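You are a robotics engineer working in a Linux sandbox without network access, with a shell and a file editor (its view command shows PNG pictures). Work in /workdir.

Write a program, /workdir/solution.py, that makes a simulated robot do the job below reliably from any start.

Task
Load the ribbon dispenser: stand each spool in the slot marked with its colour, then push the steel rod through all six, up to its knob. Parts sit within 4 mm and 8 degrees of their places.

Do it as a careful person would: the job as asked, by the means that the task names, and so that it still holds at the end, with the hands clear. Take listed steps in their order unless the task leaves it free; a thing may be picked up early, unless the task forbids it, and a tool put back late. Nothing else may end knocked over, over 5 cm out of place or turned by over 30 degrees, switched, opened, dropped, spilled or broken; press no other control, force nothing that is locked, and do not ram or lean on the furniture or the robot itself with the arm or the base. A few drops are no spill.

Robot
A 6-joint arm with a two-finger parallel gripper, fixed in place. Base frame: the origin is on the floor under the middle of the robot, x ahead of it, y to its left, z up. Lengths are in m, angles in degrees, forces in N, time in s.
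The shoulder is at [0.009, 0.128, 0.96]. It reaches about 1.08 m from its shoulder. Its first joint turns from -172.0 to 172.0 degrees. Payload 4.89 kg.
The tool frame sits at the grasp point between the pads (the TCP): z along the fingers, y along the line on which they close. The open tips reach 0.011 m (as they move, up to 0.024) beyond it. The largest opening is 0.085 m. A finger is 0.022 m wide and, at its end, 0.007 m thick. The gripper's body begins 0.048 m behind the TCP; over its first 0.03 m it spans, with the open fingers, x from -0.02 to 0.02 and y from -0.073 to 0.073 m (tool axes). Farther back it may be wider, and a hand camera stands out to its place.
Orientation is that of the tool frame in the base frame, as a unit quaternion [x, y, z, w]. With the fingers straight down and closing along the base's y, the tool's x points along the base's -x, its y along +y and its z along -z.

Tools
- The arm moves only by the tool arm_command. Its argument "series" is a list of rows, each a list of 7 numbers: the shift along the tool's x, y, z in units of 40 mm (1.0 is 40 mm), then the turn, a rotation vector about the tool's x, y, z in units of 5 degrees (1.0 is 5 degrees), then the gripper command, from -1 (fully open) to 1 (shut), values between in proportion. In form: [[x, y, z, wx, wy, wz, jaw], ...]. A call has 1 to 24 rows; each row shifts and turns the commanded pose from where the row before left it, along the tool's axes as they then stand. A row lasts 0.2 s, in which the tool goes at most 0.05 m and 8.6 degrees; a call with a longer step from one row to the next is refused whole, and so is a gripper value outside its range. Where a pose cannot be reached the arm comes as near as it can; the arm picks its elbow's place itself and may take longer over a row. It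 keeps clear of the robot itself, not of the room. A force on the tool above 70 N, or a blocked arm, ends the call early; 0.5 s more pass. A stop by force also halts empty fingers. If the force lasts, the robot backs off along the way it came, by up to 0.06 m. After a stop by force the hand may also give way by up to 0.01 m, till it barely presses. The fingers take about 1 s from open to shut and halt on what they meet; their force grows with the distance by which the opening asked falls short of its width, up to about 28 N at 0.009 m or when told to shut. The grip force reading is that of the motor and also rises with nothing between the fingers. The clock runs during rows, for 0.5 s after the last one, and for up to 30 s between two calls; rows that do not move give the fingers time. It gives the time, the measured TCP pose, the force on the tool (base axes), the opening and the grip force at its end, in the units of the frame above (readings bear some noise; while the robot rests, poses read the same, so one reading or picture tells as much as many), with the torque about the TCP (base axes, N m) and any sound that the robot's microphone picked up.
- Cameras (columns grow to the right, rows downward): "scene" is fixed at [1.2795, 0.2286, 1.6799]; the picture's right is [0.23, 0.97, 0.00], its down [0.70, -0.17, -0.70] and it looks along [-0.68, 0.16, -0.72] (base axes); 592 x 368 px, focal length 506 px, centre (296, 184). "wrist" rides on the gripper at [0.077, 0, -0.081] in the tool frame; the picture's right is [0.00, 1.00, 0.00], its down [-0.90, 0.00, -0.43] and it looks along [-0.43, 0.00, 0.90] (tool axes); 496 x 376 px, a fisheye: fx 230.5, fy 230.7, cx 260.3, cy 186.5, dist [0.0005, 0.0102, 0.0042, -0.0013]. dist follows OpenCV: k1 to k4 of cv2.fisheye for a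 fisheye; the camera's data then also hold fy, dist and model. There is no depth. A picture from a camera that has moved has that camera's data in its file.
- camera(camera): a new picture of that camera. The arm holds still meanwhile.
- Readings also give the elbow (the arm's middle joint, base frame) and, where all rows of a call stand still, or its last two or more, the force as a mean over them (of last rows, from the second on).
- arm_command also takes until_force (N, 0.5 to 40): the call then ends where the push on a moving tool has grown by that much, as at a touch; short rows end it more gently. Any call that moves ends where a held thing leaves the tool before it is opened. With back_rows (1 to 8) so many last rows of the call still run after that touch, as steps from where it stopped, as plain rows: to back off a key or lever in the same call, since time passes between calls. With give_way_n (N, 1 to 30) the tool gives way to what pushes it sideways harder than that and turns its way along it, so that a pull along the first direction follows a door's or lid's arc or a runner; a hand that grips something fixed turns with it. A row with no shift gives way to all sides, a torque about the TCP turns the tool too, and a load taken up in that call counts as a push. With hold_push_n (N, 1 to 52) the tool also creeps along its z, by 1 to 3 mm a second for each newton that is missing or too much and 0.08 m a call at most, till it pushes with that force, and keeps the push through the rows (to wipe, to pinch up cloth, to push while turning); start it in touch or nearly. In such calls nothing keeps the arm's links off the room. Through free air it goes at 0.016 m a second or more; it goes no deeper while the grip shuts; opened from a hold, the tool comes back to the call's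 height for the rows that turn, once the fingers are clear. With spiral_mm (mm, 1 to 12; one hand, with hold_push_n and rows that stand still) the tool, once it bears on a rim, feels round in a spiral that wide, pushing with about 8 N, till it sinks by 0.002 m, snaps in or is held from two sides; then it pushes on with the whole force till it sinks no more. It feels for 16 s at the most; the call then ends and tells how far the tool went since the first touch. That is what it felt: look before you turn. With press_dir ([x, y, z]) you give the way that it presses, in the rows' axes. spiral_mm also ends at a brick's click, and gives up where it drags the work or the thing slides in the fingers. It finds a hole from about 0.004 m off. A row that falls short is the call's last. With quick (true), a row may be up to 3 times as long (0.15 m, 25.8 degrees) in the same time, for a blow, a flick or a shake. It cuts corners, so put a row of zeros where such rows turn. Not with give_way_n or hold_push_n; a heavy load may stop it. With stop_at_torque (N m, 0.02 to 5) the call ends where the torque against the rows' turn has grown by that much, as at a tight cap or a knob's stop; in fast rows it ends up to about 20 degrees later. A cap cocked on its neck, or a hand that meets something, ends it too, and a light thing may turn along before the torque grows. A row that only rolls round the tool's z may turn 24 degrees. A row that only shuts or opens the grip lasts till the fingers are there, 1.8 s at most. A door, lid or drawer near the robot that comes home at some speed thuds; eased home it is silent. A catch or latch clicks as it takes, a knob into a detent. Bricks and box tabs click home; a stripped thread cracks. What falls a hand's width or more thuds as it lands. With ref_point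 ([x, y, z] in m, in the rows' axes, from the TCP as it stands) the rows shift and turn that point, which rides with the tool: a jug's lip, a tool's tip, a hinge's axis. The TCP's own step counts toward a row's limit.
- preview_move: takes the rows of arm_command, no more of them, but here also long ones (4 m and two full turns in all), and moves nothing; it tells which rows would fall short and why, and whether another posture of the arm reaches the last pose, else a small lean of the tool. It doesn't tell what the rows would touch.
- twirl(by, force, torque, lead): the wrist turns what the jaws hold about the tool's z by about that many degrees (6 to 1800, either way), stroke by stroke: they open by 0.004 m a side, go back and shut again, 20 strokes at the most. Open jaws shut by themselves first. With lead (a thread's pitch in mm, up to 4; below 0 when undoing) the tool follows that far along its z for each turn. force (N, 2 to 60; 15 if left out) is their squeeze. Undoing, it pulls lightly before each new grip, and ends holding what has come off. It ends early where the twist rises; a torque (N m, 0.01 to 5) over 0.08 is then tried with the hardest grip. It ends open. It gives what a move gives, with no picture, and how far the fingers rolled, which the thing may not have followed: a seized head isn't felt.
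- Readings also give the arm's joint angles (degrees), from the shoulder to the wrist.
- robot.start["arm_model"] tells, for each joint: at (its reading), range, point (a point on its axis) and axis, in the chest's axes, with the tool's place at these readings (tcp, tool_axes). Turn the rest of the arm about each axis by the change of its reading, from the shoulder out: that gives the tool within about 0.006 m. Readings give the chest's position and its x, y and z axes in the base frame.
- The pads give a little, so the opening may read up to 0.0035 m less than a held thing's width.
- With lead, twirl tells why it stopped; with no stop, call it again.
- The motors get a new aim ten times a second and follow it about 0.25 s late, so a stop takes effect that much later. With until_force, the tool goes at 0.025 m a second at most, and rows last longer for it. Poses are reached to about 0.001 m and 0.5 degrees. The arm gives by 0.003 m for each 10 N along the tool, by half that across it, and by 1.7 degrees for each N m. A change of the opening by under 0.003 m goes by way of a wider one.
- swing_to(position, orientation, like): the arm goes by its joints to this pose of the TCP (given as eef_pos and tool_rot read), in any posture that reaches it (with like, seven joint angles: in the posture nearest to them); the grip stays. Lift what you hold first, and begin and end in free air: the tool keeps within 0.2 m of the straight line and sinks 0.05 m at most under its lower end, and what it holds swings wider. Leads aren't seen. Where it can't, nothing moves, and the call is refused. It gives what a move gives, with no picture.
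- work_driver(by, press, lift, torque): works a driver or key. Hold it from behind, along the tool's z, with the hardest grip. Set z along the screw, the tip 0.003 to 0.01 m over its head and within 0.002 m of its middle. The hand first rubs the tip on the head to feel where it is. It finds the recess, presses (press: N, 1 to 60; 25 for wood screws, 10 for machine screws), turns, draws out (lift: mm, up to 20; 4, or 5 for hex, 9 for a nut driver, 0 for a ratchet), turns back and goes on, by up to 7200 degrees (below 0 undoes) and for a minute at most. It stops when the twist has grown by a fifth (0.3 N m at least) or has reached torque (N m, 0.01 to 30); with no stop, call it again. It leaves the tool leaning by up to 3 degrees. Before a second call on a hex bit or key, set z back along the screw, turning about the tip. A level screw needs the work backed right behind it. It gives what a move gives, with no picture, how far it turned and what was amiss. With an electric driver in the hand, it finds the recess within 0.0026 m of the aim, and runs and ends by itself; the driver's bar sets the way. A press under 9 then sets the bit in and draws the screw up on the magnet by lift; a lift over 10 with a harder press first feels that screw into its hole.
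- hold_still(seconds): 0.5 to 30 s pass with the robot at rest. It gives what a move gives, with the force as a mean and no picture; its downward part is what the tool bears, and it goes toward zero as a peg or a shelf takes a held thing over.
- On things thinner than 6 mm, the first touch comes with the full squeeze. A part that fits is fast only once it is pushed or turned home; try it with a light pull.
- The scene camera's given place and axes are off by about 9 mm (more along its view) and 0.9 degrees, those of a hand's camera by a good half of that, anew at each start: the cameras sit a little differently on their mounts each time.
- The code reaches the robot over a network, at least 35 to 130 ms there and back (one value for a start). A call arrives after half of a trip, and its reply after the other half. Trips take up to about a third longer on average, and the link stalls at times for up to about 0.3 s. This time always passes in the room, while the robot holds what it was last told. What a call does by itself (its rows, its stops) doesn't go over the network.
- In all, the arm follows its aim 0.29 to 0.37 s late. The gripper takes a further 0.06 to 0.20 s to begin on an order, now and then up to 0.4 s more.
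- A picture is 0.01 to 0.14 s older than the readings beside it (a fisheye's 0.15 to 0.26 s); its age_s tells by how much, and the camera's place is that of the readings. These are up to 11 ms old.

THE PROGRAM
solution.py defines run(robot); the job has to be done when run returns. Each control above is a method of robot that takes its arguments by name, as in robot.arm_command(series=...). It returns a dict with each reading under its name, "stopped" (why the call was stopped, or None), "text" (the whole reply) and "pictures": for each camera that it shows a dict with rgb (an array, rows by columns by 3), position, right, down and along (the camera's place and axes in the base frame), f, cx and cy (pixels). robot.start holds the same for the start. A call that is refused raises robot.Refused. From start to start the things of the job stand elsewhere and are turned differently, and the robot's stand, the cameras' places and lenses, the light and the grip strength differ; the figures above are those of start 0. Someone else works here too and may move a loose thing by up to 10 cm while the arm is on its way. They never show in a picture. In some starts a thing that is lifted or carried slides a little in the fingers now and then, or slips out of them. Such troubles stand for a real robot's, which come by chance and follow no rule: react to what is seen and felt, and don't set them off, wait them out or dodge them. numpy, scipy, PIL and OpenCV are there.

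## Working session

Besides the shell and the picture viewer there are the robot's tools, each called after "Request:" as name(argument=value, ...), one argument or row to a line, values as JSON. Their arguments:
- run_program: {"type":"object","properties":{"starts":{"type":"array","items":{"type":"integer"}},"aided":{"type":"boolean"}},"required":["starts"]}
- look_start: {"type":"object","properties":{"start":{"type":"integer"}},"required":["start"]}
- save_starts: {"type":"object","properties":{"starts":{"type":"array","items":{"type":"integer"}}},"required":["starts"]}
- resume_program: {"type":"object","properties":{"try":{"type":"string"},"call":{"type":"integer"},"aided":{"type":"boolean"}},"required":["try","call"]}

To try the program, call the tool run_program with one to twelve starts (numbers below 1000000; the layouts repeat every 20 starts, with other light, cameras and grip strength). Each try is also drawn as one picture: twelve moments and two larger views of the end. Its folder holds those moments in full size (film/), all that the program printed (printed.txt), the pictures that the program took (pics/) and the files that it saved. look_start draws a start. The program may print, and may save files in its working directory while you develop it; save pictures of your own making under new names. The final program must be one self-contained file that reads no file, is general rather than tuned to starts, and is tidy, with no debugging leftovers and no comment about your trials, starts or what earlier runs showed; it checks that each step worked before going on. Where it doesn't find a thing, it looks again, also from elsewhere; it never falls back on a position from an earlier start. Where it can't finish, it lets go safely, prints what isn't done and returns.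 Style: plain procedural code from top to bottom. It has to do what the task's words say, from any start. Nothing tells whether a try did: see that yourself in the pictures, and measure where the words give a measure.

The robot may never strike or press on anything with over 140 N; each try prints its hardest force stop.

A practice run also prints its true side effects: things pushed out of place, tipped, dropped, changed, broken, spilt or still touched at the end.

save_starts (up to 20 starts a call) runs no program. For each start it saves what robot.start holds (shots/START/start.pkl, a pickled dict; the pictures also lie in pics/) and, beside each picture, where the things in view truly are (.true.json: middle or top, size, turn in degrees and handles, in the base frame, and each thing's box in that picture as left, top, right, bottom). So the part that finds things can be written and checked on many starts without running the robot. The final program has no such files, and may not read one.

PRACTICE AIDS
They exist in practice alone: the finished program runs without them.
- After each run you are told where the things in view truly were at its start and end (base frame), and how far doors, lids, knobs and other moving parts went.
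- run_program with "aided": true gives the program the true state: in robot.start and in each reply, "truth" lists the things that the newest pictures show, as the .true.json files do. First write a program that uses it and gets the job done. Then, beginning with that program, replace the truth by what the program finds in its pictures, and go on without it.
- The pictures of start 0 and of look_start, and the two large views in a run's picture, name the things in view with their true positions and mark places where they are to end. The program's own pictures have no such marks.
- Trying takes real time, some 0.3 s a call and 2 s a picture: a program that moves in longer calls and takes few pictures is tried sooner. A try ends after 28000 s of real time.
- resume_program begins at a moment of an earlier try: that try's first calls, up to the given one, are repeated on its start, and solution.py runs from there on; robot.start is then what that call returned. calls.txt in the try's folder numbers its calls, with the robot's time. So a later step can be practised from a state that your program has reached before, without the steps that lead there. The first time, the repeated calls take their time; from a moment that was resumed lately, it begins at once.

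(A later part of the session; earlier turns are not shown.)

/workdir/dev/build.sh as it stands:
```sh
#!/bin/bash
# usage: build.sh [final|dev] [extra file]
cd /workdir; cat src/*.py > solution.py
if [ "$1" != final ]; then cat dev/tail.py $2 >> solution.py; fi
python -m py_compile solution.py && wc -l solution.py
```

```bash
cd /workdir; cat src/5_*.py src/6_*.py src/7_*.py; cat dev/tail.py; cat dev/events.sh dev/rodlog.sh
```

```text
# ---------------------------------------------------------------- the spools

def holds_spool():
    return holds(2 * SPOOL_RADIUS)


def spool_in_slot(view, colour, slot):
    """The exact pose of the spool of this colour, if the view shows it standing at about this pose."""
    model = spool_model(colour)
    others = [solid for solid in scenery() if np.linalg.norm(solid["pose"][0] - slot[0]) > 0.005]
    guesses = slot, search([view], model, slot, (0.0015, 0, 0, 0, 0, 0), others)[0]
    fits = [refine([view], model, guess, (0.001, 0.0003, 0, 0, 0, 0), others) for guess in guesses]
    share, spool = max(((support(view, model, fit, others), fit) for fit in fits), key=lambda entry: entry[0])
    return spool if share > 0.45 and coverage([view], model, spool, colour, others) > 0.15 else None


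def find_in_holder(robot, colour):
    """The spool's pose and a view of it, if it still stands at its place in the holder."""
    for _ in range(3):
        spool = compose(state["holder"], holder_place(state["stock"][colour]))
        travel(robot, (spool[0], hand_axes(wrap(heading(spool), 20, 180))))
        view = look(robot)
        if follow_stand(view, "holder"):
            break
        view = inspect_stand(robot, "holder")
    spool = spool_in_slot(view, colour, compose(state["holder"], holder_place(state["stock"].pop(colour))))
    return (spool, [view]) if spool else None


def follow_dispenser(view, spool):
    """Updates the dispenser's pose from its own edges, past the loaded spools and one more at this pose."""
    spools = [spool] + [seat_pose(colour) for colour in state["loaded"]]
    return follow_stand(view, "dispenser", [solid for pose in spools for solid in placed(spool_hull(), pose)])


def grasp_spool(robot, spool, views):
    """Takes a spool across its diameter and lifts it; tells whether it is in the hand."""
    options = []
    for end in (0, 180):
        for roll in range(0, 360, 15):
            faced = turned(turned(spool, "z", end), "x", roll)
            for tilt, offset, cost in SPOOL_GRIPS:
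                hand = shifted(turned(shifted(faced, offset, 0, 0), "y", tilt), 0, 0, -SPOOL_DEPTH)
                cost += lean_of(hand) / 30 + max(0, -hand[1][:2, 2] @ hand[0][:2]) + abs(hand_yaw(hand) - 20) / 200
                if lean_of(hand) < 57:
                    options.append((cost, hand, faced))
    hand, spool = choose_hand(options, SPOOL_OPENING, views)
    grip(robot, hand, spool, SPOOL_OPENING, 2 * SPOOL_RADIUS)
    rise(robot, max(CARRY_HEIGHT, hand[0][2] - state["table"] + 0.04), 0.06)
    return holds_spool()


def check_spool_in_hand(view, colour):
    """Updates the held spool's pose in the hand from a view; it may have slid toward the finger tips."""
    model, spool = spool_model(colour), compose(view["tool"], state["held"])
    fits = [refine([view], model, raised(spool, -slide), (0.0007, 0.0003, 0.001, 0, 1.5, 0), reaches=(2, 2))
            for slide in (0, 0.0025, 0.005, 0.0075)]
    ratings = [rate([view], model, fit)[0] - 0.02 * index for index, fit in enumerate(fits)]
    change = difference(spool, fits[int(np.argmax(ratings))])
    slid = np.linalg.norm(change[:3]) > 0.003 or abs(change[4]) > 3
    state["held"] = nudged(state["held"], change if slid else change * (0.6, 0, 0.4, 0, 0, 0))


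def carry_spool(robot, colour):
    """Brings the held spool over its slot; gives the pose that it is to take there, or None if it was lost."""
    def seat():
        return seat_pose(colour)[0], hand_axes(wrap(heading(state["dispenser"]), 20, 180))

    for _ in range(3):
        travel(robot, hand_for(seat()), 0.12)
        if not holds_spool():
            return None
        view = look(robot)
        check_spool_in_hand(view, colour)
        if follow_dispenser(view, compose(view["tool"], state["held"])):
            return seat()
        find_stand(robot, "dispenser", state["dispenser"][0])
    raise Unfinished("the dispenser could not be made out")


def seat_spool(robot, seat):
    """Lowers the held spool into its slot and lets go once it is down; tells whether it did."""
    for shift in (0, 0.0025, -0.0025, 0.005, -0.005):
        hand = hand_for(shifted(seat, shift, 0, 0))
        if move(robot, raised(hand, 0.021), 0.022, until_force=6):
            move(robot, hand, 0.012, until_force=9, give_way_n=2)
        if not holds_spool():
            break
        if tool_pose()[0][2] < hand[0][2] + 0.005:
            set_opening(robot, SPOOL_OPENING)
            return rise(robot)
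        move(robot, raised(state["aim"], 0.008), 0.03)
    return False


def stand_on_table(robot):
    """Stands the held spool on a bare part of the table, to be taken anew; from a slight tilt it rights itself."""
    here = tool_pose()[0]
    views = [look_at(robot, at_height(here, 0), yaw, 0, 0.3) for yaw in (90, 0)]
    if not holds_spool():
        return
    tilt = np.clip(slope(state["held"]) / 4, -11, 11)
    ring = np.array([turn("z", angle)[:, 0] * radius for angle in range(0, 360, 20) for radius in (0.02, 0.045, 0.07)])
    options = []
    for dx in np.arange(-0.3, 0.31, 0.03):
        for dy in np.arange(-0.3, 0.31, 0.03):
            place = at_height(here + (dx, dy, 0), SPOOL_RADIUS)
            cost = 20 * (1 - bareness(views, place + ring).mean()) + 3 * np.hypot(dx, dy)
            if np.linalg.norm(place[:2]) > 0.42 and slack((place, hand_axes(0))) > 0.025:
                options += [(cost, hand_for((place, hand_axes(yaw, -tilt)))) for yaw in range(0, 360, 30)]
    lower(robot, raised(choose_hand(options, SPOOL_OPENING, views)[0], -0.003), 3)
    set_opening(robot, SPOOL_OPENING)
    rise(robot, speed=0.06)


def empty_places():
    """The poses of spools in the empty slots of the holder and of the dispenser."""
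    return ([compose(state["holder"], holder_place(x)) for x in map(slot_x, range(6))
             if x not in state["stock"].values()]
            + [seat_pose(colour) for colour in COLOURS if colour not in state["loaded"]])


def load_spool(robot, colour):
    for _ in range(10):
        state["opening"] = SPOOL_OPENING
        found = find_in_holder(robot, colour) if colour in state["stock"] else None
        spool, views = found or find_loose(robot, colour, empty_places())
        offset, axes = relative(seat_pose(colour), spool)
        if np.linalg.norm(offset) < 0.004 and abs(axes[0, 0]) > np.cos(np.radians(8)):
            break
        if not grasp_spool(robot, spool, views):
            continue
        seat = carry_spool(robot, colour) if abs(slope(state["held"])) < 12 else None
        if seat and abs(slope(state["held"])) < 12 and seat_spool(robot, seat):
            view = look(robot)
            if not follow_dispenser(view, seat_pose(colour)):
                view = inspect_stand(robot, "dispenser")
            if spool_in_slot(view, colour, seat_pose(colour)):
                break
        elif holds_spool():
            stand_on_table(robot)
    else:
        raise Unfinished(f"the {colour} spool could not be put into its slot")
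    state["loaded"].append(colour)


# ---------------------------------------------------------------- the rod

def holds_rod():
    return holds(KNOB_WIDTH)


def rod_on_axis(gap):
    """The rod's pose on the dispenser's axis, with this gap between its knob and the end plate."""
    return shifted(state["dispenser"], PLATE_X + KNOB_REACH + gap, 0, AXIS_HEIGHT)


def knob_gap(rod):
    """The gap between knob and end plate if the rod is in the entry hole, else None."""
    hole = relative(rod, rod_on_axis(-KNOB_REACH))[0]
    inside = np.hypot(hole[1], hole[2]) < 0.007 and -ROD_REACH < hole[0] < 0
    return -hole[0] - KNOB_REACH if inside else None


def find_in_rest(robot):
    """The rod's pose and two views of it, if it still lies in its rest."""
    views = [inspect_stand(robot, "rest", 90)]
    state["rod at rest"] = False
    model, rod = rod_model(), compose(state["rest"], ROD_IN_REST)
    views.append(look_at(robot, point(rod, -0.06, 0, 0), heading(rod), 15, 0.2))
    rod, _ = search(views, model, rod, (0.006, 0.001, 0, 0, 0, 0.5), scenery())
    rod = refine(views, model, rod, (0.003, 0.001, 0, 0, 0, 0.5), scenery())
    return (rod, views) if soundness(views[1:], model, rod, scenery()) > SOUND["rod"] else None


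def rolled_clear(rod, views, opening=ROD_OPENING):
    """The hand's pose for the rod at this pose, rolled about it for room and reach, and the rod's."""
    rod = rod[0], upright(rod[1][:, 0])
    rods = [(abs(roll) / 30, turned(rod, "x", roll)) for roll in range(-40, 41, 10)]
    return choose_hand([(cost, hand_for(rolled), rolled) for cost, rolled in rods], opening, views)


def grasp_rod(robot, rod, views):
    """Takes the rod by its knob, leaning toward its tip if the arm needs that to reach the start of the push."""
    start = rod_on_axis(ROD_REACH) if knob_gap(rod) is None else rod
    for lean in (0, 12, 24):
        slant = np.radians(abs(lean + slope(rod)))
        overhang = (rod[0][2] - state["table"] - 0.0015 - 0.011 * np.sin(slant)) / np.cos(slant)
        state["held"] = max(ROD_DEPTH, tip_reach(0.02) - overhang) * UP, turn("y", lean) @ hand_axes(0)
        if max(slack(hand_for(turned(start, "x", roll))) for roll in (-20, 20)) > 0.035:
            break
    return grip(robot, *rolled_clear(rod, views), ROD_OPENING, KNOB_WIDTH)


def grasp_shaft(robot, rod, views):
    """Takes a rod whose knob lies too tight by the freest part of its shaft; tells whether it is in the hand."""
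    rod, options = (rod[0], upright(rod[1][:, 0])), []
    for x in np.linspace(-0.115, -0.055, 5):
        overhang = min(0.009, point(rod, x, 0, 0)[2] - state["table"] - 0.001)
        beside = np.array([point(rod, x + dx, dy, 0) for dx in (-0.01, 0.01) for dy in (-0.018, 0.018)])
        hand = compose(rod, (np.array([x, 0, tip_reach(2 * ROD_RADIUS) - overhang]), hand_axes(0)))
        options.append((2 * (1 - bareness(views, beside).mean()) + 30 * abs(x + 0.085), hand))
    return grip(robot, choose_hand(options, SHAFT_OPENING, views)[0], rod, SHAFT_OPENING, 2 * ROD_RADIUS)


def rake_rod(robot, rod, views):
    """Draws a rod that lies too tight for any grip out along its axis, with the shut fingers behind its knob."""
    rise(robot)
    state.update(opening=0, held=(np.array([-0.028, 0, tip_reach(0) + 0.001]), hand_axes(0)))
    if lower(robot, rolled_clear(rod, views, 0)[0], 3) < 0.008:
        move(robot, raised(state["aim"], 0.001), 0.01)
        position, axes = state["aim"]
        move(robot, (position + 0.04 * turn("z", heading(rod))[:, 0], axes), 0.02, until_force=5)


def check_dispenser(robot):
    """Looks past the held rod where the dispenser is; gives the view."""
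    for _ in range(3):
        view = look_at(robot, point(state["dispenser"], 0.14, 0, 0.03), heading(state["dispenser"]), 15, 0.18)
        if follow_stand(view, "dispenser", placed(rod_model(), held_pose(), "hidden")) or not holds_rod():
            return view
        find_stand(robot, "dispenser", state["dispenser"][0])
    raise Unfinished("the dispenser could not be made out")


def feel_tip(robot, view):
    """Learns how far the held rod has sagged by laying its tip, which is out of sight, on the first spool."""
    on_spool = raised(rod_on_axis(slot_x(5) + ROD_REACH - PLATE_X - KNOB_REACH), SPOOL_RADIUS + ROD_RADIUS)
    for height in (0.05, 0.015, 0.015):
        hand, rod = rolled_clear(on_spool, [view])
        if not (move(robot, raised(hand, height), 0.1) and holds_rod()):
            return False
        move(robot, raised(hand, -0.015), 0.015, until_force=0.5)
        if not holds_rod():
            return False
        drop = (held_pose()[0] - rod[0])[2] / rod[1][2, 2]
        state["held"] = turned(state["held"], "y", -np.degrees(drop / (ROD_REACH - SPOOL_HALF_WIDTH)))
        move(robot, raised(state["aim"], 0.01), 0.05)
        if abs(drop) < 0.01:
            return True
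    return False


def try_hole(robot, hand, rod):
    """Brings the tip before the entry hole and on into it; it is in if the hole then keeps it from rising."""
    if not (move(robot, raised(hand, 0.04), 0.06) and move(robot, hand, 0.022, until_force=3)):
        return False
    if move(robot, hand_for(shifted(rod, -0.022, 0, 0)), 0.008, until_force=3):
        if not move(robot, hand_for(shifted(rod, -0.022, 0, 0.01)), 0.008, until_force=0.5):
            return holds_rod()
    move(robot, hand, 0.03)
    return False


def enter_rod(robot):
    """Carries the held rod to the dispenser and feels its tip into the entry hole; tells whether it is in."""
    outside = ROD_REACH - KNOB_REACH + 0.008
    for pitch, yaw in ((0, 0), (0, 0), (1, 0), (-1, 0), (0, 1), (0, -1)):
        rise(robot, speed=0.06)
        view = check_dispenser(robot) if holds_rod() else None
        if holds_rod() and feel_tip(robot, view):
            held = state["held"]
            state["held"] = turned(turned(held, "y", pitch), "z", yaw)
            hand, rod = rolled_clear(rod_on_axis(outside), [view])
            if try_hole(robot, hand, rod):
                state["held"] = relative(hand, rod_on_axis(outside))
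                return True
            state["held"] = held
    return False


def push_rod(robot):
    """Pushes the entered rod on and lets go of it, or draws it out again if it sticks early."""
    gap = relative(rod_on_axis(0), held_pose())[0][0]
    last_gap = -0.002 if abs(slope(state["held"])) < 9 else 0.014
    move(robot, hand_for(rod_on_axis(gap)), 0.02, until_force=8)
    for _ in range(3):
        if holds_rod():
            move(robot, hand_for(rod_on_axis(last_gap)), 0.02, until_force=7)
        gap = relative(rod_on_axis(0), held_pose())[0][0]
        if gap < 0.03 or not holds_rod():
            return release(robot, ROD_OPENING)
        move(robot, hand_for(rod_on_axis(gap + 0.008)), 0.03)
    move(robot, hand_for(rod_on_axis(ROD_REACH)), 0.04)


def put_rod_back(robot):
    travel(robot, hand_for(compose(state["rest"], ROD_IN_REST)), 0.12)
    if holds_rod() or holds(2 * ROD_RADIUS):
        view = look(robot)
        follow_stand(view, "rest", placed(rod_model(), compose(view["tool"], state["held"]), "hidden"))
        lower(robot, rolled_clear(compose(state["rest"], ROD_IN_REST), [view])[0])
    release(robot, ROD_OPENING)


def find_in_dispenser(robot):
    """The rod's pose and a view of it, if it is in the dispenser about where the hand left it."""
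    gap = relative(rod_on_axis(0), held_pose())[0][0]
    view = look_at(robot, rod_on_axis(-0.008)[0], wrap(heading(state["dispenser"]), 20, 180) + 90, 15, 0.19)
    if not follow_stand(view, "dispenser"):
        view = inspect_stand(robot, "dispenser", 90)
    rod, _ = search([view], rod_model(), rod_on_axis(gap), (0.01, 0.001, 0, 0, 0, 0), scenery())
    rod = refine([view], rod_model(), rod, (0.003, 0.001, 0, 0, 0, 0), scenery())
    return (rod, [view]) if soundness([view], rod_model(), rod, scenery()) > SOUND["rod"] else None


def thread_rod(robot):
    """Takes the rod and pushes it in, with a new grip whenever need be, until its knob is seen at the end plate."""
    state["opening"] = 0.085
    found, misses, setbacks = find_in_rest(robot), 0, 0
    for _ in range(20):
        rod, views = found or find_loose(robot, "rod", [compose(state["rest"], ROD_IN_REST), rod_on_axis(0)])
        gap, entered = knob_gap(rod), False
        if gap is not None and gap < 0.002:
            return
        if gap is None and misses > 1:
            if grasp_shaft(robot, rod, views):
                put_rod_back(robot)
            else:
                rake_rod(robot, rod, views)
            misses = 1
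        elif grasp_rod(robot, rod, views):
            entered, misses = gap is not None or enter_rod(robot), 0
        else:
            misses += 1
        if entered:
            push_rod(robot)
        if holds_rod():
            put_rod_back(robot)
            entered, setbacks = False, setbacks + 1
        if setbacks > 3:
            break
        rise(robot)
        state["opening"] = 0.085
        found = find_in_dispenser(robot) if entered else None
    raise Unfinished("the rod could not be pushed home")


# ---------------------------------------------------------------- the job

def do_job(robot):
    survey(robot)
    for name, study in (("dispenser", study_dispenser), ("holder", study_holder)):
        for _ in range(4):
            if study(robot):
                break
            find_stand(robot, name, state[name][0])
        else:
            raise Unfinished(f"the colours on the {name} could not be read")
    for _ in range(3):
        # White goes first: it is hard to see in the grey holder once its neighbours are gone.
        for colour in sorted(state["labels"], key=lambda label: label != "white"):
            if colour not in state["loaded"]:
                load_spool(robot, colour)
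        view = inspect_stand(robot, "dispenser", 90)
        state["loaded"] = [colour for colour in COLOURS if spool_in_slot(view, colour, seat_pose(colour))]
        if len(state["loaded"]) == len(COLOURS):
            return thread_rod(robot)
    raise Unfinished("the spools do not stay in their slots")


def let_go(robot):
    """Puts down whatever is in the hand and takes the hand clear."""
    if holds_spool():
        stand_on_table(robot)
    elif holds_rod() and knob_gap(held_pose()) is None:
        put_rod_back(robot)
    set_opening(robot, min(0.085, state["reading"]["finger_gap"] + 0.01))
    rise(robot, 0.2)


def run(robot):
    state.clear()
    state.update({"reading": robot.start, "opening": 0.085, "mount": np.zeros(6), "table": NOMINAL_TABLE_HEIGHT,
                  "doubt": 0.012, "labels": (), "loaded": [], "failed grips": [], "rod at rest": True})
    state.update(aim=tool_pose(), moves=12,
                 base=np.add(robot.start["chest position"], robot.start["arm_model"]["point"][0]))
    try:
        do_job(robot)
        print("Done: six spools stand in their slots and the rod is in up to its knob.")
    except (Unfinished, robot.Refused) as reason:
        left = [f"{colour} spool" for colour in COLOURS if colour not in state["loaded"]] + ["rod"]
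        print(f"Not done ({reason}). Not in place: {', '.join(left)}.")
    try:
        let_go(robot)
    except (Unfinished, robot.Refused) as reason:
        print(f"The hand could not be taken clear ({reason}).")


import pickle as _pk, time as _time, traceback as _tb, sys as _sys
_run=run
def run(robot):
    out=open('out.txt','w'); log=[]; T={}
    np.set_printoptions(precision=1,suppress=True,linewidth=250)
    def P(*a): print(*a,file=out,flush=True)
    def fmt(x):
        if isinstance(x,tuple) and len(x)==2 and getattr(x[1],'shape',0)==(3,3): return f"<{x[0]*1000} {heading(x):.1f} {slope(x):.1f}>"
        if isinstance(x,(tuple,list)): return '('+', '.join(fmt(y) for y in x[:8])+')'
        if isinstance(x,dict): return '{}'
        if isinstance(x,(float,np.floating)): return f'{x:.3f}'
        return str(x)[:60]
    def caller():
        f=_sys._getframe(2);n=[]
        while f and f.f_code.co_name!='run':
            if f.f_code.co_name not in('w','<genexpr>','command','<listcomp>'): n.append(f.f_code.co_name)
            f=f.f_back
        return '<'.join(n[:3])
    def wrapf(name):
        f=globals()[name]
        def w(*a,**k):
            t=_time.process_time();r=f(*a,**k)
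            P(f"  {name}({','.join(x for x in a if isinstance(x,str))}) [{caller()}] -> {fmt(r)} {_time.process_time()-t:.1f}s", fmt(state[a[1]]) if name=='follow_stand' else fmt(state['held']) if name in('check_spool_in_hand','grip','feel_tip') else '');return r
        globals()[name]=w
    for n in _TRACE:
        if n in globals(): wrapf(n)
    class R:
        Refused=robot.Refused; start=robot.start
        def __getattr__(s,n): return getattr(robot,n)
        def arm_command(s,**k):
            c=caller()
            r=_hook(robot,c,k,P) or robot.arm_command(**k)
            tg=None;f=_sys._getframe(1)
            while f and tg is None:
                if f.f_code.co_name=='move': tg=f.f_locals['target']
                f=f.f_back
            snd=[l for l in r['text'].split('\n') if 'sound' in l or 'heard' in l]
            P(f"t{r['t']} {c} n{len(k['series'])} {np.array(r['eef_pos'])*1000} err{(np.array(r['eef_pos'])-tg[0])*1000 if tg else ''} F{r.get('mean force') or r['ft_force']} gap{r['finger_gap']*1000:.1f}",'STOP '+r['stopped'][:70] if r['stopped'] else '',*snd)
            return r
        def camera(s,**k):
            r=robot.camera(**k);c=caller()
            log.append((state['reading'],r,c,{k:(v.copy() if hasattr(v,'copy') else v) for k,v in state.items() if k not in('reading','before')}))
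            P(f'PIC {len(log)-1} {c}')
            for t in r.get('truth',[]):
                n=t['name']
                if any(q in n for q in('spool','rod','ribbon disp')):
                    if n not in T or np.abs(np.subtract(T[n]['centre'],t['centre'])).max()>.0011 or T[n]['tilt']!=t['tilt']:
                        P('     TRUE',n,t['centre'],t['yaw'],t['tilt'],'tool',relative(tool_pose(),(np.array(t['centre']),np.eye(3)))[0]*1000);T[n]=t
            return r
    try: _run(R())
    except Exception: P(_tb.format_exc()); print('CRASH')
    finally: _pk.dump(log,open('log.pkl','wb'))
_TRACE='soundness follow_stand spot_stand read_colours fit_mount check_spool_in_hand spool_in_slot seat_spool grasp_spool find_loose find_in_rest find_in_dispenser knob_gap stand_on_table grasp_rod feel_tip try_hole enter_rod push_rod put_rod_back load_spool choose_hand rake_rod grasp_shaft grip'.split()
def _hook(robot,c,k,P): return None
#!/bin/bash
# events.sh run_prefix : unusual events only
cd /workdir
for d in runs/$1*; do echo "== $d"; grep -n 'STOP\|-> False\|spool_in_slot.*-> None\|find_loose(\|stand_on_table(\|put_rod_back(\|rake_rod(\|Traceback\|Error\|sound:\|heard\|thud\|knob_gap() \[thread_rod.*-> [-0-9]' $d/out.txt | grep -v 'soundness' | sed 's/STOP stopped in/STOP/; s/: the force on the tool changed.*//; s/  */ /g; s/move<//' | cut -c1-150 | head -${2:-14}; done
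cd /workdir; for d in runs/$1*; do echo == $d; sed -n '/find_in_rest()/,$p' $d/out.txt | grep 'grip() \|feel_tip.*STOP\|feel_tip()\|try_hole.*STOP\|try_hole() .*False\|TRUE steel.*tool \[[89 ][0-9]\|push_rod.*STOP\|left the\|thud' | sed 's/STOP stopped in/STOP/; s/: the force on the tool changed.*//; s/ \[[a-z_<]*\] ->/ ->/; s/  */ /g; s/move<//; s/<[a-z_<]* n[0-9]* \[[^]]*\]//; s/TRUE steel rod.*tool/T/; s/gap.*STOP//' | cut -c1-90 | head -${2:-12} | tr '\n' ';'; echo; done
```

```bash
cd /workdir; dev/build.sh final; python -m pyflakes solution.py 2>&1 | head; awk 'length>120' solution.py | wc -l
python - <<'E'
import ast,re
s=open('solution.py').read(); t=ast.parse(s)
names=[n.name for n in t.body if isinstance(n,(ast.FunctionDef,ast.ClassDef))]+[x.id for n in t.body if isinstance(n,ast.Assign) for x in n.targets if isinstance(x,ast.Name)]
used=[n.id for n in ast.walk(t) if isinstance(n,ast.Name) and isinstance(n.ctx,ast.Load)]
print('unused:',[n for n in names if n not in used])
import builtins
for f in t.body:
    if isinstance(f,ast.FunctionDef):
        st={n.id for n in ast.walk(f) if isinstance(n,ast.Name) and isinstance(n.ctx,ast.Store)}|{a.arg for n in ast.walk(f) if isinstance(n,ast.arguments) for a in n.args+([n.kwarg] if n.kwarg else [])}|{n.name for n in ast.walk(f) if isinstance(n,(ast.FunctionDef,ast.ExceptHandler)) and n is not f and n.name}
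        ld={n.id for n in ast.walk(f) if isinstance(n,ast.Name) and isinstance(n.ctx,ast.Load)}
        u=st-ld-{'_'}
        if u: print(f.name,'unused locals',u)
        und=ld-st-set(names)-set(dir(builtins))-{'cv2','np','least_squares','linear_sum_assignment','Rotation'}
        if und: print(f.name,'undefined',und)
print(re.findall(r'open\(|truth|pickle|imwrite|sleep',s))
E
cp solution.py dev/final_v2.py
```

```text
1363 solution.py
python3.13: No module named pyflakes
0
unused: ['run']
[]
```

Request:
run_program(
  starts=[400,401,402,403,404,405,406,407,408,409],
)

```text
start 400: the program ran to its end; ended at 327 s after 126 calls; force stops 0; side effects: none; picture: runs/041_start400/film.png
truly, at the start (base frame, m): ribbon dispenser middle [0.428, 0.534, 0.733], turned 165.0 degrees; red spool middle [0.726, 0.473, 0.736], turned -67.0 degrees; gold spool middle [0.774, 0.493, 0.736], turned -67.0 degrees; green spool middle [0.654, 0.442, 0.736], turned -67.0 degrees; pink spool middle [0.75, 0.483, 0.736], turned -67.0 degrees; blue spool middle [0.678, 0.453, 0.736], turned -67.0 degrees; white spool middle [0.702, 0.463, 0.736], turned -67.0 degrees; steel rod middle [0.464, 0.385, 0.725], turned -90.0 degrees; rod rest middle [0.463, 0.384, 0.716], turned 0.0 degrees
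truly, at the end (base frame, m): ribbon dispenser middle [0.43, 0.533, 0.733], turned 165.0 degrees; red spool middle [0.492, 0.517, 0.746], turned -105.0 degrees; gold spool middle [0.467, 0.523, 0.746], turned -105.0 degrees; green spool middle [0.442, 0.53, 0.746], turned -105.0 degrees; pink spool middle [0.417, 0.537, 0.746], turned -105.0 degrees; blue spool middle [0.393, 0.543, 0.746], turned -105.0 degrees; white spool middle [0.366, 0.55, 0.746], turned -105.0 degrees; steel rod middle [0.417, 0.536, 0.745], turned 78.0 degrees; tally counter clear key middle [0.41, 0.692, 0.755], slid to -0.0 (shut 0.0, open 0.005); tally counter count key middle [0.444, 0.692, 0.755], slid to -0.0 (shut 0.0, open 0.005); tally counter middle [0.43, 0.68, 0.728], turned 180.0 degrees; rod rest middle [0.463, 0.384, 0.716], turned 0.0 degrees; small dish middle [0.43, 0.81, 0.718], turned 180.0 degrees; kitchen scale middle [0.635, 0.73, 0.714], turned 0.0 degrees; marker cap middle [0.42, 0.91, 0.714], turned 150.0 degrees; kitchen scale tare button middle [0.69, 0.644, 0.724], slid to -0.0 (shut 0.0, open 0.002)
truly, parts that move: kitchen scale tare button slides from 0 (shut) to 2 (open) mm: -0 at the start, -0 to -0 on the way, -0 at the end; tally counter count key slides from 0 (shut) to 5 (open) mm: -0 at the start, -0 to -0 on the way, -0 at the end; tally counter clear key slides from 0 (shut) to 5 (open) mm: -0 at the start, -0 to -0 on the way, -0 at the end
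Done: six spools stand in their slots and the rod is in up to its knob.

start 401: the program ran to its end; ended at 319 s after 126 calls; force stops 0; side effects: none; picture: runs/041_start401/film.png
truly, at the start (base frame, m): ribbon dispenser middle [0.289, 0.565, 0.733], turned -175.0 degrees; red spool middle [0.512, 0.567, 0.736], turned -77.0 degrees; gold spool middle [0.563, 0.579, 0.736], turned -77.0 degrees; green spool middle [0.436, 0.55, 0.736], turned -77.0 degrees; pink spool middle [0.538, 0.573, 0.736], turned -77.0 degrees; blue spool middle [0.462, 0.556, 0.736], turned -77.0 degrees; white spool middle [0.487, 0.562, 0.736], turned -77.0 degrees; steel rod middle [0.292, 0.458, 0.725], turned -94.0 degrees; tally counter clear key middle [0.26, 0.742, 0.755], slid to -0.0 (shut 0.0, open 0.005); tally counter count key middle [0.294, 0.742, 0.755], slid to -0.0 (shut 0.0, open 0.005); tally counter middle [0.28, 0.73, 0.728], turned 180.0 degrees; rod rest middle [0.291, 0.458, 0.716], turned -4.0 degrees
truly, at the end (base frame, m): ribbon dispenser middle [0.289, 0.565, 0.733], turned -175.0 degrees; red spool middle [0.354, 0.571, 0.746], turned -85.0 degrees; gold spool middle [0.327, 0.569, 0.746], turned -85.0 degrees; green spool middle [0.301, 0.566, 0.746], turned -85.0 degrees; pink spool middle [0.276, 0.565, 0.746], turned -85.0 degrees; blue spool middle [0.25, 0.563, 0.746], turned -85.0 degrees; white spool middle [0.225, 0.56, 0.746], turned -86.0 degrees; steel rod middle [0.276, 0.564, 0.745], turned 98.0 degrees; tally counter clear key middle [0.26, 0.742, 0.755], slid to -0.0 (shut 0.0, open 0.005); tally counter count key middle [0.294, 0.742, 0.755], slid to -0.0 (shut 0.0, open 0.005); rod rest middle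 [0.291, 0.458, 0.716], turned -4.0 degrees; tally counter middle [0.28, 0.73, 0.728], turned 180.0 degrees; small dish middle [0.28, 0.86, 0.718], turned 180.0 degrees; spool holder middle [0.5, 0.565, 0.714], turned 13.0 degrees; kitchen scale middle [0.485, 0.78, 0.714], turned 0.0 degrees; kitchen scale tare button middle [0.54, 0.694, 0.724], slid to -0.0 (shut 0.0, open 0.002)
truly, parts that move: tally counter clear key slides from 0 (shut) to 5 (open) mm: -0 at the start, -0 to -0 on the way, -0 at the end; tally counter count key slides from 0 (shut) to 5 (open) mm: -0 at the start, -0 to -0 on the way, -0 at the end; kitchen scale tare button slides from 0 (shut) to 2 (open) mm: -0 at the start, -0 to -0 on the way, -0 at the end
Done: six spools stand in their slots and the rod is in up to its knob.

start 402: the program ran to its end; ended at 323 s after 126 calls; force stops 0; side effects: none; picture: runs/041_start402/film.png
truly, at the start (base frame, m): ribbon dispenser middle [0.423, 0.593, 0.733], turned 174.0 degrees; red spool middle [0.679, 0.592, 0.736], turned -73.0 degrees; gold spool middle [0.729, 0.608, 0.736], turned -73.0 degrees; green spool middle [0.605, 0.569, 0.736], turned -73.0 degrees; pink spool middle [0.704, 0.6, 0.736], turned -73.0 degrees; blue spool middle [0.63, 0.577, 0.736], turned -73.0 degrees; white spool middle [0.654, 0.585, 0.736], turned -73.0 degrees; steel rod middle [0.463, 0.478, 0.725], turned -77.0 degrees
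truly, at the end (base frame, m): ribbon dispenser middle [0.425, 0.593, 0.733], turned 174.0 degrees; red spool middle [0.489, 0.587, 0.746], turned -96.0 degrees; gold spool middle [0.463, 0.589, 0.746], turned -96.0 degrees; green spool middle [0.437, 0.592, 0.746], turned -96.0 degrees; pink spool middle [0.411, 0.595, 0.746], turned -96.0 degrees; blue spool middle [0.386, 0.598, 0.746], turned -96.0 degrees; white spool middle [0.359, 0.601, 0.746], turned -96.0 degrees; steel rod middle [0.411, 0.595, 0.745], turned 87.0 degrees; tally counter clear key middle [0.36, 0.742, 0.755], slid to -0.0 (shut 0.0, open 0.005); tally counter count key middle [0.394, 0.742, 0.755], slid to -0.0 (shut 0.0, open 0.005); tally counter middle [0.38, 0.73, 0.728], turned 180.0 degrees; rod rest middle [0.463, 0.477, 0.716], turned 13.0 degrees; small dish middle [0.38, 0.86, 0.718], turned 180.0 degrees; kitchen scale middle [0.585, 0.78, 0.714], turned 0.0 degrees; kitchen scale tare button middle [0.64, 0.694, 0.724], slid to -0.0 (shut 0.0, open 0.002); marker cap middle [0.37, 0.96, 0.714], turned 150.0 degrees
truly, parts that move: tally counter count key slides from 0 (shut) to 5 (open) mm: -0 at the start, -0 to -0 on the way, -0 at the end; tally counter clear key slides from 0 (shut) to 5 (open) mm: -0 at the start, -0 to -0 on the way, -0 at the end; kitchen scale tare button slides from 0 (shut) to 2 (open) mm: -0 at the start, -0 to -0 on the way, -0 at the end
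Done: six spools stand in their slots and the rod is in up to its knob.

start 403: the program ran to its end; ended at 348 s after 135 calls; force stops 0; side effects: none; picture: runs/041_start403/film.png
truly, at the start (base frame, m): ribbon dispenser middle [0.546, 0.608, 0.733], turned 7.0 degrees; red spool middle [0.687, 0.499, 0.736], turned -90.0 degrees; gold spool middle [0.739, 0.499, 0.736], turned -90.0 degrees; green spool middle [0.609, 0.498, 0.736], turned -90.0 degrees; pink spool middle [0.713, 0.499, 0.736], turned -90.0 degrees; blue spool middle [0.635, 0.499, 0.736], turned -90.0 degrees; white spool middle [0.661, 0.499, 0.736], turned -90.0 degrees; steel rod middle [0.442, 0.495, 0.725], turned -83.0 degrees; rod rest middle [0.441, 0.494, 0.716], turned 7.0 degrees; spool holder middle [0.674, 0.498, 0.714], turned 0.0 degrees
truly, at the end (base frame, m): ribbon dispenser middle [0.545, 0.608, 0.733], turned 7.0 degrees; red spool middle [0.481, 0.601, 0.746], turned -83.0 degrees; gold spool middle [0.506, 0.603, 0.746], turned -83.0 degrees; green spool middle [0.531, 0.606, 0.746], turned 97.0 degrees; pink spool middle [0.557, 0.61, 0.746], turned -83.0 degrees; blue spool middle [0.584, 0.613, 0.746], turned -83.0 degrees; white spool middle [0.61, 0.617, 0.746], turned -83.0 degrees; steel rod middle [0.558, 0.61, 0.745], turned -79.0 degrees; kitchen scale tare button middle [0.69, 0.694, 0.724], slid to -0.0 (shut 0.0, open 0.002); spool holder middle [0.674, 0.499, 0.714], turned 0.0 degrees; kitchen scale middle [0.635, 0.78, 0.714], turned 0.0 degrees; tally counter middle [0.43, 0.73, 0.728], turned 180.0 degrees; tally counter clear key middle [0.41, 0.742, 0.755], slid to -0.0 (shut 0.0, open 0.005); gold elastic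 cord middle [0.824, 0.752, 0.71]; rod rest middle [0.441, 0.494, 0.716], turned 7.0 degrees; ribbon bow middle [0.827, 0.784, 0.713], turned 175.0 degrees
truly, parts that move: tally counter count key slides from 0 (shut) to 5 (open) mm: -0 at the start, -0 to -0 on the way, -0 at the end; tally counter clear key slides from 0 (shut) to 5 (open) mm: -0 at the start, -0 to -0 on the way, -0 at the end; kitchen scale tare button slides from 0 (shut) to 2 (open) mm: -0 at the start, -0 to -0 on the way, -0 at the end
Done: six spools stand in their slots and the rod is in up to its knob.

start 404: the program ran to its end; ended at 319 s after 125 calls; force stops 0; side effects: none; picture: runs/041_start404/film.png
truly, at the start (base frame, m): ribbon dispenser middle [0.536, 0.526, 0.733], turned 2.0 degrees; red spool middle [0.713, 0.42, 0.736], turned -100.0 degrees; gold spool middle [0.764, 0.411, 0.736], turned -100.0 degrees; green spool middle [0.637, 0.434, 0.736], turned -100.0 degrees; pink spool middle [0.739, 0.416, 0.736], turned -100.0 degrees; blue spool middle [0.662, 0.43, 0.736], turned -100.0 degrees; white spool middle [0.688, 0.425, 0.736], turned -100.0 degrees; steel rod middle [0.45, 0.418, 0.725], turned -103.0 degrees
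truly, at the end (base frame, m): ribbon dispenser middle [0.534, 0.526, 0.733], turned 2.0 degrees; red spool middle [0.469, 0.524, 0.746], turned -87.0 degrees; gold spool middle [0.495, 0.525, 0.746], turned -87.0 degrees; green spool middle [0.52, 0.526, 0.746], turned -88.0 degrees; pink spool middle [0.546, 0.528, 0.746], turned -88.0 degrees; blue spool middle [0.572, 0.529, 0.746], turned -88.0 degrees; white spool middle [0.599, 0.529, 0.746], turned -88.0 degrees; steel rod middle [0.548, 0.527, 0.745], turned 76.0 degrees; kitchen scale tare button middle [0.69, 0.644, 0.724], slid to -0.0 (shut 0.0, open 0.002); spool holder middle [0.701, 0.423, 0.714], turned -10.0 degrees; kitchen scale middle [0.635, 0.73, 0.714], turned 0.0 degrees; tally counter count key middle [0.444, 0.692, 0.755], slid to -0.0 (shut 0.0, open 0.005); rod rest middle [0.448, 0.417, 0.716], turned -13.0 degrees; tally counter middle [0.43, 0.68, 0.728], turned 180.0 degrees; tally counter clear key middle [0.41, 0.692, 0.755], slid to -0.0 (shut 0.0, open 0.005); tied ribbon middle [0.828, 0.75, 0.713], its own corners [[0.82, 0.731, 0.716], [0.833, 0.743, 0.712], [0.872, 0.815, 0.709], [0.82, 0.731, 0.713]], 100% lying open
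truly, parts that move: tally counter count key slides from 0 (shut) to 5 (open) mm: -0 at the start, -0 to -0 on the way, -0 at the end; tally counter clear key slides from 0 (shut) to 5 (open) mm: -0 at the start, -0 to -0 on the way, -0 at the end; kitchen scale tare button slides from 0 (shut) to 2 (open) mm: -0 at the start, -0 to -0 on the way, -0 at the end
Done: six spools stand in their slots and the rod is in up to its knob.

start 405: the program ran to its end; ended at 334 s after 126 calls; force stops 0; side effects: none; picture: runs/041_start405/film.png
truly, at the start (base frame, m): ribbon dispenser middle [0.305, 0.661, 0.733], turned 177.0 degrees; red spool middle [0.471, 0.531, 0.736], turned -95.0 degrees; gold spool middle [0.523, 0.527, 0.736], turned -95.0 degrees; green spool middle [0.394, 0.537, 0.736], turned -95.0 degrees; pink spool middle [0.497, 0.529, 0.736], turned -95.0 degrees; blue spool middle [0.42, 0.535, 0.736], turned -95.0 degrees; white spool middle [0.446, 0.533, 0.736], turned -95.0 degrees; steel rod middle [0.254, 0.58, 0.725], turned -95.0 degrees; tally counter clear key middle [0.21, 0.792, 0.755], slid to -0.0 (shut 0.0, open 0.005); rod rest middle [0.253, 0.579, 0.716], turned -5.0 degrees; tally counter count key middle [0.244, 0.792, 0.755], slid to -0.0 (shut 0.0, open 0.005); tally counter middle [0.23, 0.78, 0.728], turned 180.0 degrees
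truly, at the end (base frame, m): ribbon dispenser middle [0.306, 0.661, 0.733], turned 177.0 degrees; red spool middle [0.37, 0.657, 0.746], turned -94.0 degrees; gold spool middle [0.345, 0.659, 0.746], turned -94.0 degrees; green spool middle [0.319, 0.659, 0.746], turned 87.0 degrees; pink spool middle [0.293, 0.661, 0.746], turned 86.0 degrees; blue spool middle [0.267, 0.662, 0.746], turned 86.0 degrees; white spool middle [0.241, 0.665, 0.746], turned -93.0 degrees; steel rod middle [0.292, 0.662, 0.745], turned 89.0 degrees; tally counter clear key middle [0.21, 0.792, 0.755], slid to -0.0 (shut 0.0, open 0.005); tally counter count key middle [0.244, 0.792, 0.755], slid to -0.0 (shut 0.0, open 0.005); tally counter middle [0.23, 0.78, 0.728], turned 180.0 degrees; rod rest middle [0.253, 0.579, 0.716], turned -5.0 degrees; small dish middle [0.23, 0.91, 0.718], turned 180.0 degrees; kitchen scale middle [0.435, 0.83, 0.714], turned 0.0 degrees; kitchen scale tare button middle [0.49, 0.744, 0.724], slid to -0.0 (shut 0.0, open 0.002); spool holder middle [0.459, 0.532, 0.714], turned -4.0 degrees
truly, parts that move: tally counter clear key slides from 0 (shut) to 5 (open) mm: -0 at the start, -0 to -0 on the way, -0 at the end; tally counter count key slides from 0 (shut) to 5 (open) mm: -0 at the start, -0 to -0 on the way, -0 at the end; kitchen scale tare button slides from 0 (shut) to 2 (open) mm: -0 at the start, -0 to -0 on the way, -0 at the end
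Done: six spools stand in their slots and the rod is in up to its knob.

start 406: the program ran to its end; ended at 327 s after 125 calls; force stops 0; side effects: none; picture: runs/041_start406/film.png
truly, at the start (base frame, m): ribbon dispenser middle [0.44, 0.617, 0.733], turned -11.0 degrees; red spool middle [0.682, 0.576, 0.736], turned -73.0 degrees; gold spool middle [0.732, 0.591, 0.736], turned -73.0 degrees; green spool middle [0.607, 0.554, 0.736], turned -73.0 degrees; pink spool middle [0.707, 0.584, 0.736], turned -73.0 degrees; blue spool middle [0.632, 0.561, 0.736], turned -73.0 degrees; white spool middle [0.657, 0.569, 0.736], turned -73.0 degrees; steel rod middle [0.422, 0.521, 0.725], turned -97.0 degrees; rod rest middle [0.421, 0.52, 0.716], turned -7.0 degrees; tally counter clear key middle [0.41, 0.792, 0.755], slid to -0.0 (shut 0.0, open 0.005); tally counter count key middle [0.444, 0.792, 0.755], slid to -0.0 (shut 0.0, open 0.005); tally counter middle [0.43, 0.78, 0.728], turned 180.0 degrees
truly, at the end (base frame, m): ribbon dispenser middle [0.438, 0.617, 0.733], turned -11.0 degrees; red spool middle [0.374, 0.63, 0.746], turned -101.0 degrees; gold spool middle [0.4, 0.625, 0.746], turned -101.0 degrees; green spool middle [0.426, 0.62, 0.746], turned -101.0 degrees; pink spool middle [0.452, 0.615, 0.746], turned -101.0 degrees; blue spool middle [0.478, 0.61, 0.746], turned -101.0 degrees; white spool middle [0.502, 0.605, 0.746], turned -101.0 degrees; steel rod middle [0.452, 0.615, 0.745], turned -100.0 degrees; spool holder middle [0.67, 0.572, 0.714], turned 17.0 degrees; rod rest middle [0.421, 0.52, 0.716], turned -7.0 degrees; tally counter count key middle [0.444, 0.792, 0.755], slid to -0.0 (shut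 0.0, open 0.005); tally counter clear key middle [0.41, 0.792, 0.755], slid to -0.0 (shut 0.0, open 0.005); tally counter middle [0.43, 0.78, 0.728], turned 180.0 degrees; kitchen scale tare button middle [0.69, 0.744, 0.724], slid to -0.0 (shut 0.0, open 0.002); kitchen scale middle [0.635, 0.83, 0.714], turned 0.0 degrees; small dish middle [0.43, 0.91, 0.718], turned 180.0 degrees
truly, parts that move: tally counter clear key slides from 0 (shut) to 5 (open) mm: -0 at the start, -0 to -0 on the way, -0 at the end; tally counter count key slides from 0 (shut) to 5 (open) mm: -0 at the start, -0 to -0 on the way, -0 at the end; kitchen scale tare button slides from 0 (shut) to 2 (open) mm: -0 at the start, -0 to -0 on the way, -0 at the end
Done: six spools stand in their slots and the rod is in up to its knob.

start 407: the program ran to its end; ended at 328 s after 125 calls; force stops 0; side effects: none; picture: runs/041_start407/film.png
truly, at the start (base frame, m): ribbon dispenser middle [0.293, 0.598, 0.733], turned -1.0 degrees; red spool middle [0.508, 0.544, 0.736], turned -77.0 degrees; gold spool middle [0.559, 0.556, 0.736], turned -77.0 degrees; green spool middle [0.432, 0.527, 0.736], turned -77.0 degrees; pink spool middle [0.533, 0.55, 0.736], turned -77.0 degrees; blue spool middle [0.457, 0.532, 0.736], turned -77.0 degrees; white spool middle [0.483, 0.538, 0.736], turned -77.0 degrees; steel rod middle [0.288, 0.527, 0.725], turned -89.0 degrees; rod rest middle [0.287, 0.526, 0.716], turned 1.0 degrees; spool holder middle [0.496, 0.54, 0.714], turned 13.0 degrees; tally counter count key middle [0.294, 0.742, 0.755], slid to -0.0 (shut 0.0, open 0.005); tally counter clear key middle [0.26, 0.742, 0.755], slid to -0.0 (shut 0.0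, open 0.005); tally counter middle [0.28, 0.73, 0.728], turned 180.0 degrees; kitchen scale tare button middle [0.54, 0.694, 0.724], slid to -0.0 (shut 0.0, open 0.002); kitchen scale middle [0.485, 0.78, 0.714], turned 0.0 degrees
truly, at the end (base frame, m): ribbon dispenser middle [0.29, 0.597, 0.733], turned -2.0 degrees; red spool middle [0.224, 0.599, 0.746], turned -92.0 degrees; gold spool middle [0.25, 0.598, 0.746], turned -91.0 degrees; green spool middle [0.276, 0.598, 0.746], turned -91.0 degrees; pink spool middle [0.302, 0.597, 0.746], turned -91.0 degrees; blue spool middle [0.328, 0.596, 0.746], turned -91.0 degrees; white spool middle [0.354, 0.596, 0.746], turned -92.0 degrees; steel rod middle [0.303, 0.596, 0.745], turned -91.0 degrees; tally counter count key middle [0.294, 0.742, 0.755], slid to -0.0 (shut 0.0, open 0.005); spool holder middle [0.495, 0.542, 0.714], turned 13.0 degrees; tally counter clear key middle [0.26, 0.742, 0.755], slid to -0.0 (shut 0.0, open 0.005); rod rest middle [0.287, 0.526, 0.716], turned 1.0 degrees; tally counter middle [0.28, 0.73, 0.728], turned 180.0 degrees; kitchen scale tare button middle [0.54, 0.694, 0.724], slid to -0.0 (shut 0.0, open 0.002); kitchen scale middle [0.485, 0.78, 0.714], turned 0.0 degrees; small dish middle [0.28, 0.86, 0.718], turned 180.0 degrees
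truly, parts that move: tally counter count key slides from 0 (shut) to 5 (open) mm: -0 at the start, -0 to -0 on the way, -0 at the end; tally counter clear key slides from 0 (shut) to 5 (open) mm: -0 at the start, -0 to -0 on the way, -0 at the end; kitchen scale tare button slides from 0 (shut) to 2 (open) mm: -0 at the start, -0 to -0 on the way, -0 at the end
Done: six spools stand in their slots and the rod is in up to its knob.

start 408: the program ran to its end; ended at 330 s after 125 calls; force stops 0; side effects: none; picture: runs/041_start408/film.png
truly, at the start (base frame, m): ribbon dispenser middle [0.294, 0.516, 0.733], turned 11.0 degrees; red spool middle [0.536, 0.505, 0.736], turned -96.0 degrees; gold spool middle [0.588, 0.5, 0.736], turned -96.0 degrees; green spool middle [0.458, 0.513, 0.736], turned -96.0 degrees; pink spool middle [0.562, 0.502, 0.736], turned -96.0 degrees; blue spool middle [0.484, 0.511, 0.736], turned -96.0 degrees; white spool middle [0.51, 0.508, 0.736], turned -96.0 degrees; steel rod middle [0.276, 0.414, 0.725], turned -94.0 degrees; spool holder middle [0.523, 0.506, 0.714], turned -6.0 degrees; rod rest middle [0.275, 0.413, 0.716], turned -4.0 degrees; kitchen scale tare button middle [0.54, 0.644, 0.724], slid to -0.0 (shut 0.0, open 0.002); tally counter count key middle [0.294, 0.692, 0.755], slid to -0.0 (shut 0.0, open 0.005)
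truly, at the end (base frame, m): ribbon dispenser middle [0.292, 0.516, 0.733], turned 11.0 degrees; red spool middle [0.228, 0.504, 0.746], turned -79.0 degrees; gold spool middle [0.253, 0.509, 0.746], turned -79.0 degrees; green spool middle [0.278, 0.514, 0.746], turned -79.0 degrees; pink spool middle [0.304, 0.518, 0.746], turned -79.0 degrees; blue spool middle [0.329, 0.523, 0.746], turned -79.0 degrees; white spool middle [0.355, 0.528, 0.746], turned -79.0 degrees; steel rod middle [0.305, 0.519, 0.745], turned -76.0 degrees; tally counter count key middle [0.294, 0.692, 0.755], slid to -0.0 (shut 0.0, open 0.005); tally counter clear key middle [0.26, 0.692, 0.755], slid to -0.0 (shut 0.0, open 0.005); tally counter middle [0.28, 0.68, 0.728], turned 180.0 degrees; spool holder middle [0.523, 0.507, 0.714], turned -6.0 degrees; kitchen scale tare button middle [0.54, 0.644, 0.724], slid to -0.0 (shut 0.0, open 0.002); rod rest middle [0.275, 0.414, 0.716], turned -4.0 degrees; kitchen scale middle [0.485, 0.73, 0.714], turned 0.0 degrees; small dish middle [0.28, 0.81, 0.718], turned 180.0 degrees
truly, parts that move: kitchen scale tare button slides from 0 (shut) to 2 (open) mm: -0 at the start, -0 to -0 on the way, -0 at the end; tally counter count key slides from 0 (shut) to 5 (open) mm: -0 at the start, -0 to -0 on the way, -0 at the end; tally counter clear key slides from 0 (shut) to 5 (open) mm: -0 at the start, -0 to -0 on the way, -0 at the end
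Done: six spools stand in their slots and the rod is in up to its knob.

start 409: the program ran to its end; ended at 767 s after 236 calls; force stops 0; side effects: none; picture: runs/041_start409/film.png
truly, at the start (base frame, m): ribbon dispenser middle [0.345, 0.545, 0.733], turned 1.0 degrees; red spool middle [0.642, 0.598, 0.736], turned -94.0 degrees; gold spool middle [0.693, 0.594, 0.736], turned -94.0 degrees; green spool middle [0.564, 0.604, 0.736], turned -94.0 degrees; pink spool middle [0.668, 0.596, 0.736], turned -94.0 degrees; blue spool middle [0.59, 0.602, 0.736], turned -94.0 degrees; white spool middle [0.616, 0.6, 0.736], turned -94.0 degrees; steel rod middle [0.371, 0.449, 0.725], turned -97.0 degrees; rod rest middle [0.37, 0.448, 0.716], turned -7.0 degrees; spool holder middle [0.629, 0.599, 0.714], turned -4.0 degrees
truly, at the end (base frame, m): ribbon dispenser middle [0.343, 0.545, 0.733], turned 1.0 degrees; red spool middle [0.278, 0.544, 0.746], turned -89.0 degrees; gold spool middle [0.304, 0.543, 0.746], turned -89.0 degrees; green spool middle [0.331, 0.544, 0.746], turned -89.0 degrees; pink spool middle [0.356, 0.545, 0.746], turned -89.0 degrees; blue spool middle [0.381, 0.545, 0.746], turned -89.0 degrees; white spool middle [0.408, 0.546, 0.746], turned -89.0 degrees; steel rod middle [0.357, 0.545, 0.745], turned -88.0 degrees; rod rest middle [0.37, 0.448, 0.716], turned -7.0 degrees; tally counter count key middle [0.344, 0.742, 0.755], slid to -0.0 (shut 0.0, open 0.005); tally counter clear key middle [0.31, 0.742, 0.755], slid to -0.0 (shut 0.0, open 0.005); tally counter middle [0.33, 0.73, 0.728], turned 180.0 degrees; kitchen scale tare button middle [0.59, 0.694, 0.724], slid to -0.0 (shut 0.0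, open 0.002); spool holder middle [0.629, 0.599, 0.714], turned -4.0 degrees; kitchen scale middle [0.535, 0.78, 0.714], turned 0.0 degrees; small dish middle [0.33, 0.86, 0.718], turned 180.0 degrees
truly, parts that move: kitchen scale tare button slides from 0 (shut) to 2 (open) mm: -0 at the start, -0 to -0 on the way, -0 at the end; tally counter count key slides from 0 (shut) to 5 (open) mm: -0 at the start, -0 to -0 on the way, -0 at the end; tally counter clear key slides from 0 (shut) to 5 (open) mm: -0 at the start, -0 to -0 on the way, -0 at the end
Done: six spools stand in their slots and the rod is in up to its knob.
```

```bash
cd /workdir; ls runs/041_start409 runs/041_start409/pics | head -30; head -c 600 runs/041_start409/calls.txt; echo; sed -n '20,240p' runs/041_start409/calls.txt | cut -c1-110 | awk 'NR%1==0' | head -40
```

```text
runs/041_start409:
calls.txt
film
film.png
pics
printed.txt
solution.py

runs/041_start409/pics:
000_scene.json
000_scene.png
000_wrist.json
000_wrist.png
002_wrist.json
002_wrist.png
005_wrist.json
005_wrist.png
007_wrist.json
007_wrist.png
010_wrist.json
010_wrist.png
012_wrist.json
012_wrist.png
015_wrist.json
015_wrist.png
017_wrist.json
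017_wrist.png
020_wrist.json
020_wrist.png
023_wrist.json
1 4.5 s arm_command
2 4.6 s camera
3 31.2 s arm_command
4 31.2 s camera
5 35.3 s arm_command
6 35.4 s camera
7 39.0 s arm_command
8 39.1 s camera
9 42.1 s arm_command
10 42.2 s camera
11 46.6 s arm_command
12 46.7 s camera
13 49.7 s arm_command
14 49.8 s camera
15 52.7 s arm_command
16 52.7 s camera
17 61.3 s arm_command
18 61.3 s camera
19 64.3 s arm_command
20 64.3 s camera
21 68.3 s arm_command
22 73.0 s arm_command
23 75.2 s arm_command
24 78.3 s arm_command
25 81.8 s arm_command
26 81.9 s camera
27 86.0 s arm_command
28 89.0 s arm_command
29 90.3 s arm_command
30 92.6 s arm_command
31 92.
20 64.3 s camera
21 68.3 s arm_command
22 73.0 s arm_command
23 75.2 s arm_command
24 78.3 s arm_command
25 81.8 s arm_command
26 81.9 s camera
27 86.0 s arm_command
28 89.0 s arm_command
29 90.3 s arm_command
30 92.6 s arm_command
31 92.7 s camera
32 97.1 s arm_command
33 97.1 s camera
34 100.9 s arm_command
35 105.6 s arm_command
36 107.6 s arm_command
37 110.7 s arm_command
38 115.7 s arm_command
39 115.7 s camera
40 119.7 s arm_command
41 122.7 s arm_command
42 124.0 s arm_command
43 126.3 s arm_command
44 126.4 s camera
45 131.5 s arm_command
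46 131.5 s camera
47 134.6 s arm_command
48 139.4 s arm_command
49 141.4 s arm_command
50 144.5 s arm_command
51 148.5 s arm_command
52 152.8 s arm_command
53 152.9 s camera
54 163.8 s arm_command
55 163.8 s camera
56 168.7 s arm_command
57 168.7 s camera
58 183.6 s arm_command
59 184.9 s arm_command
```

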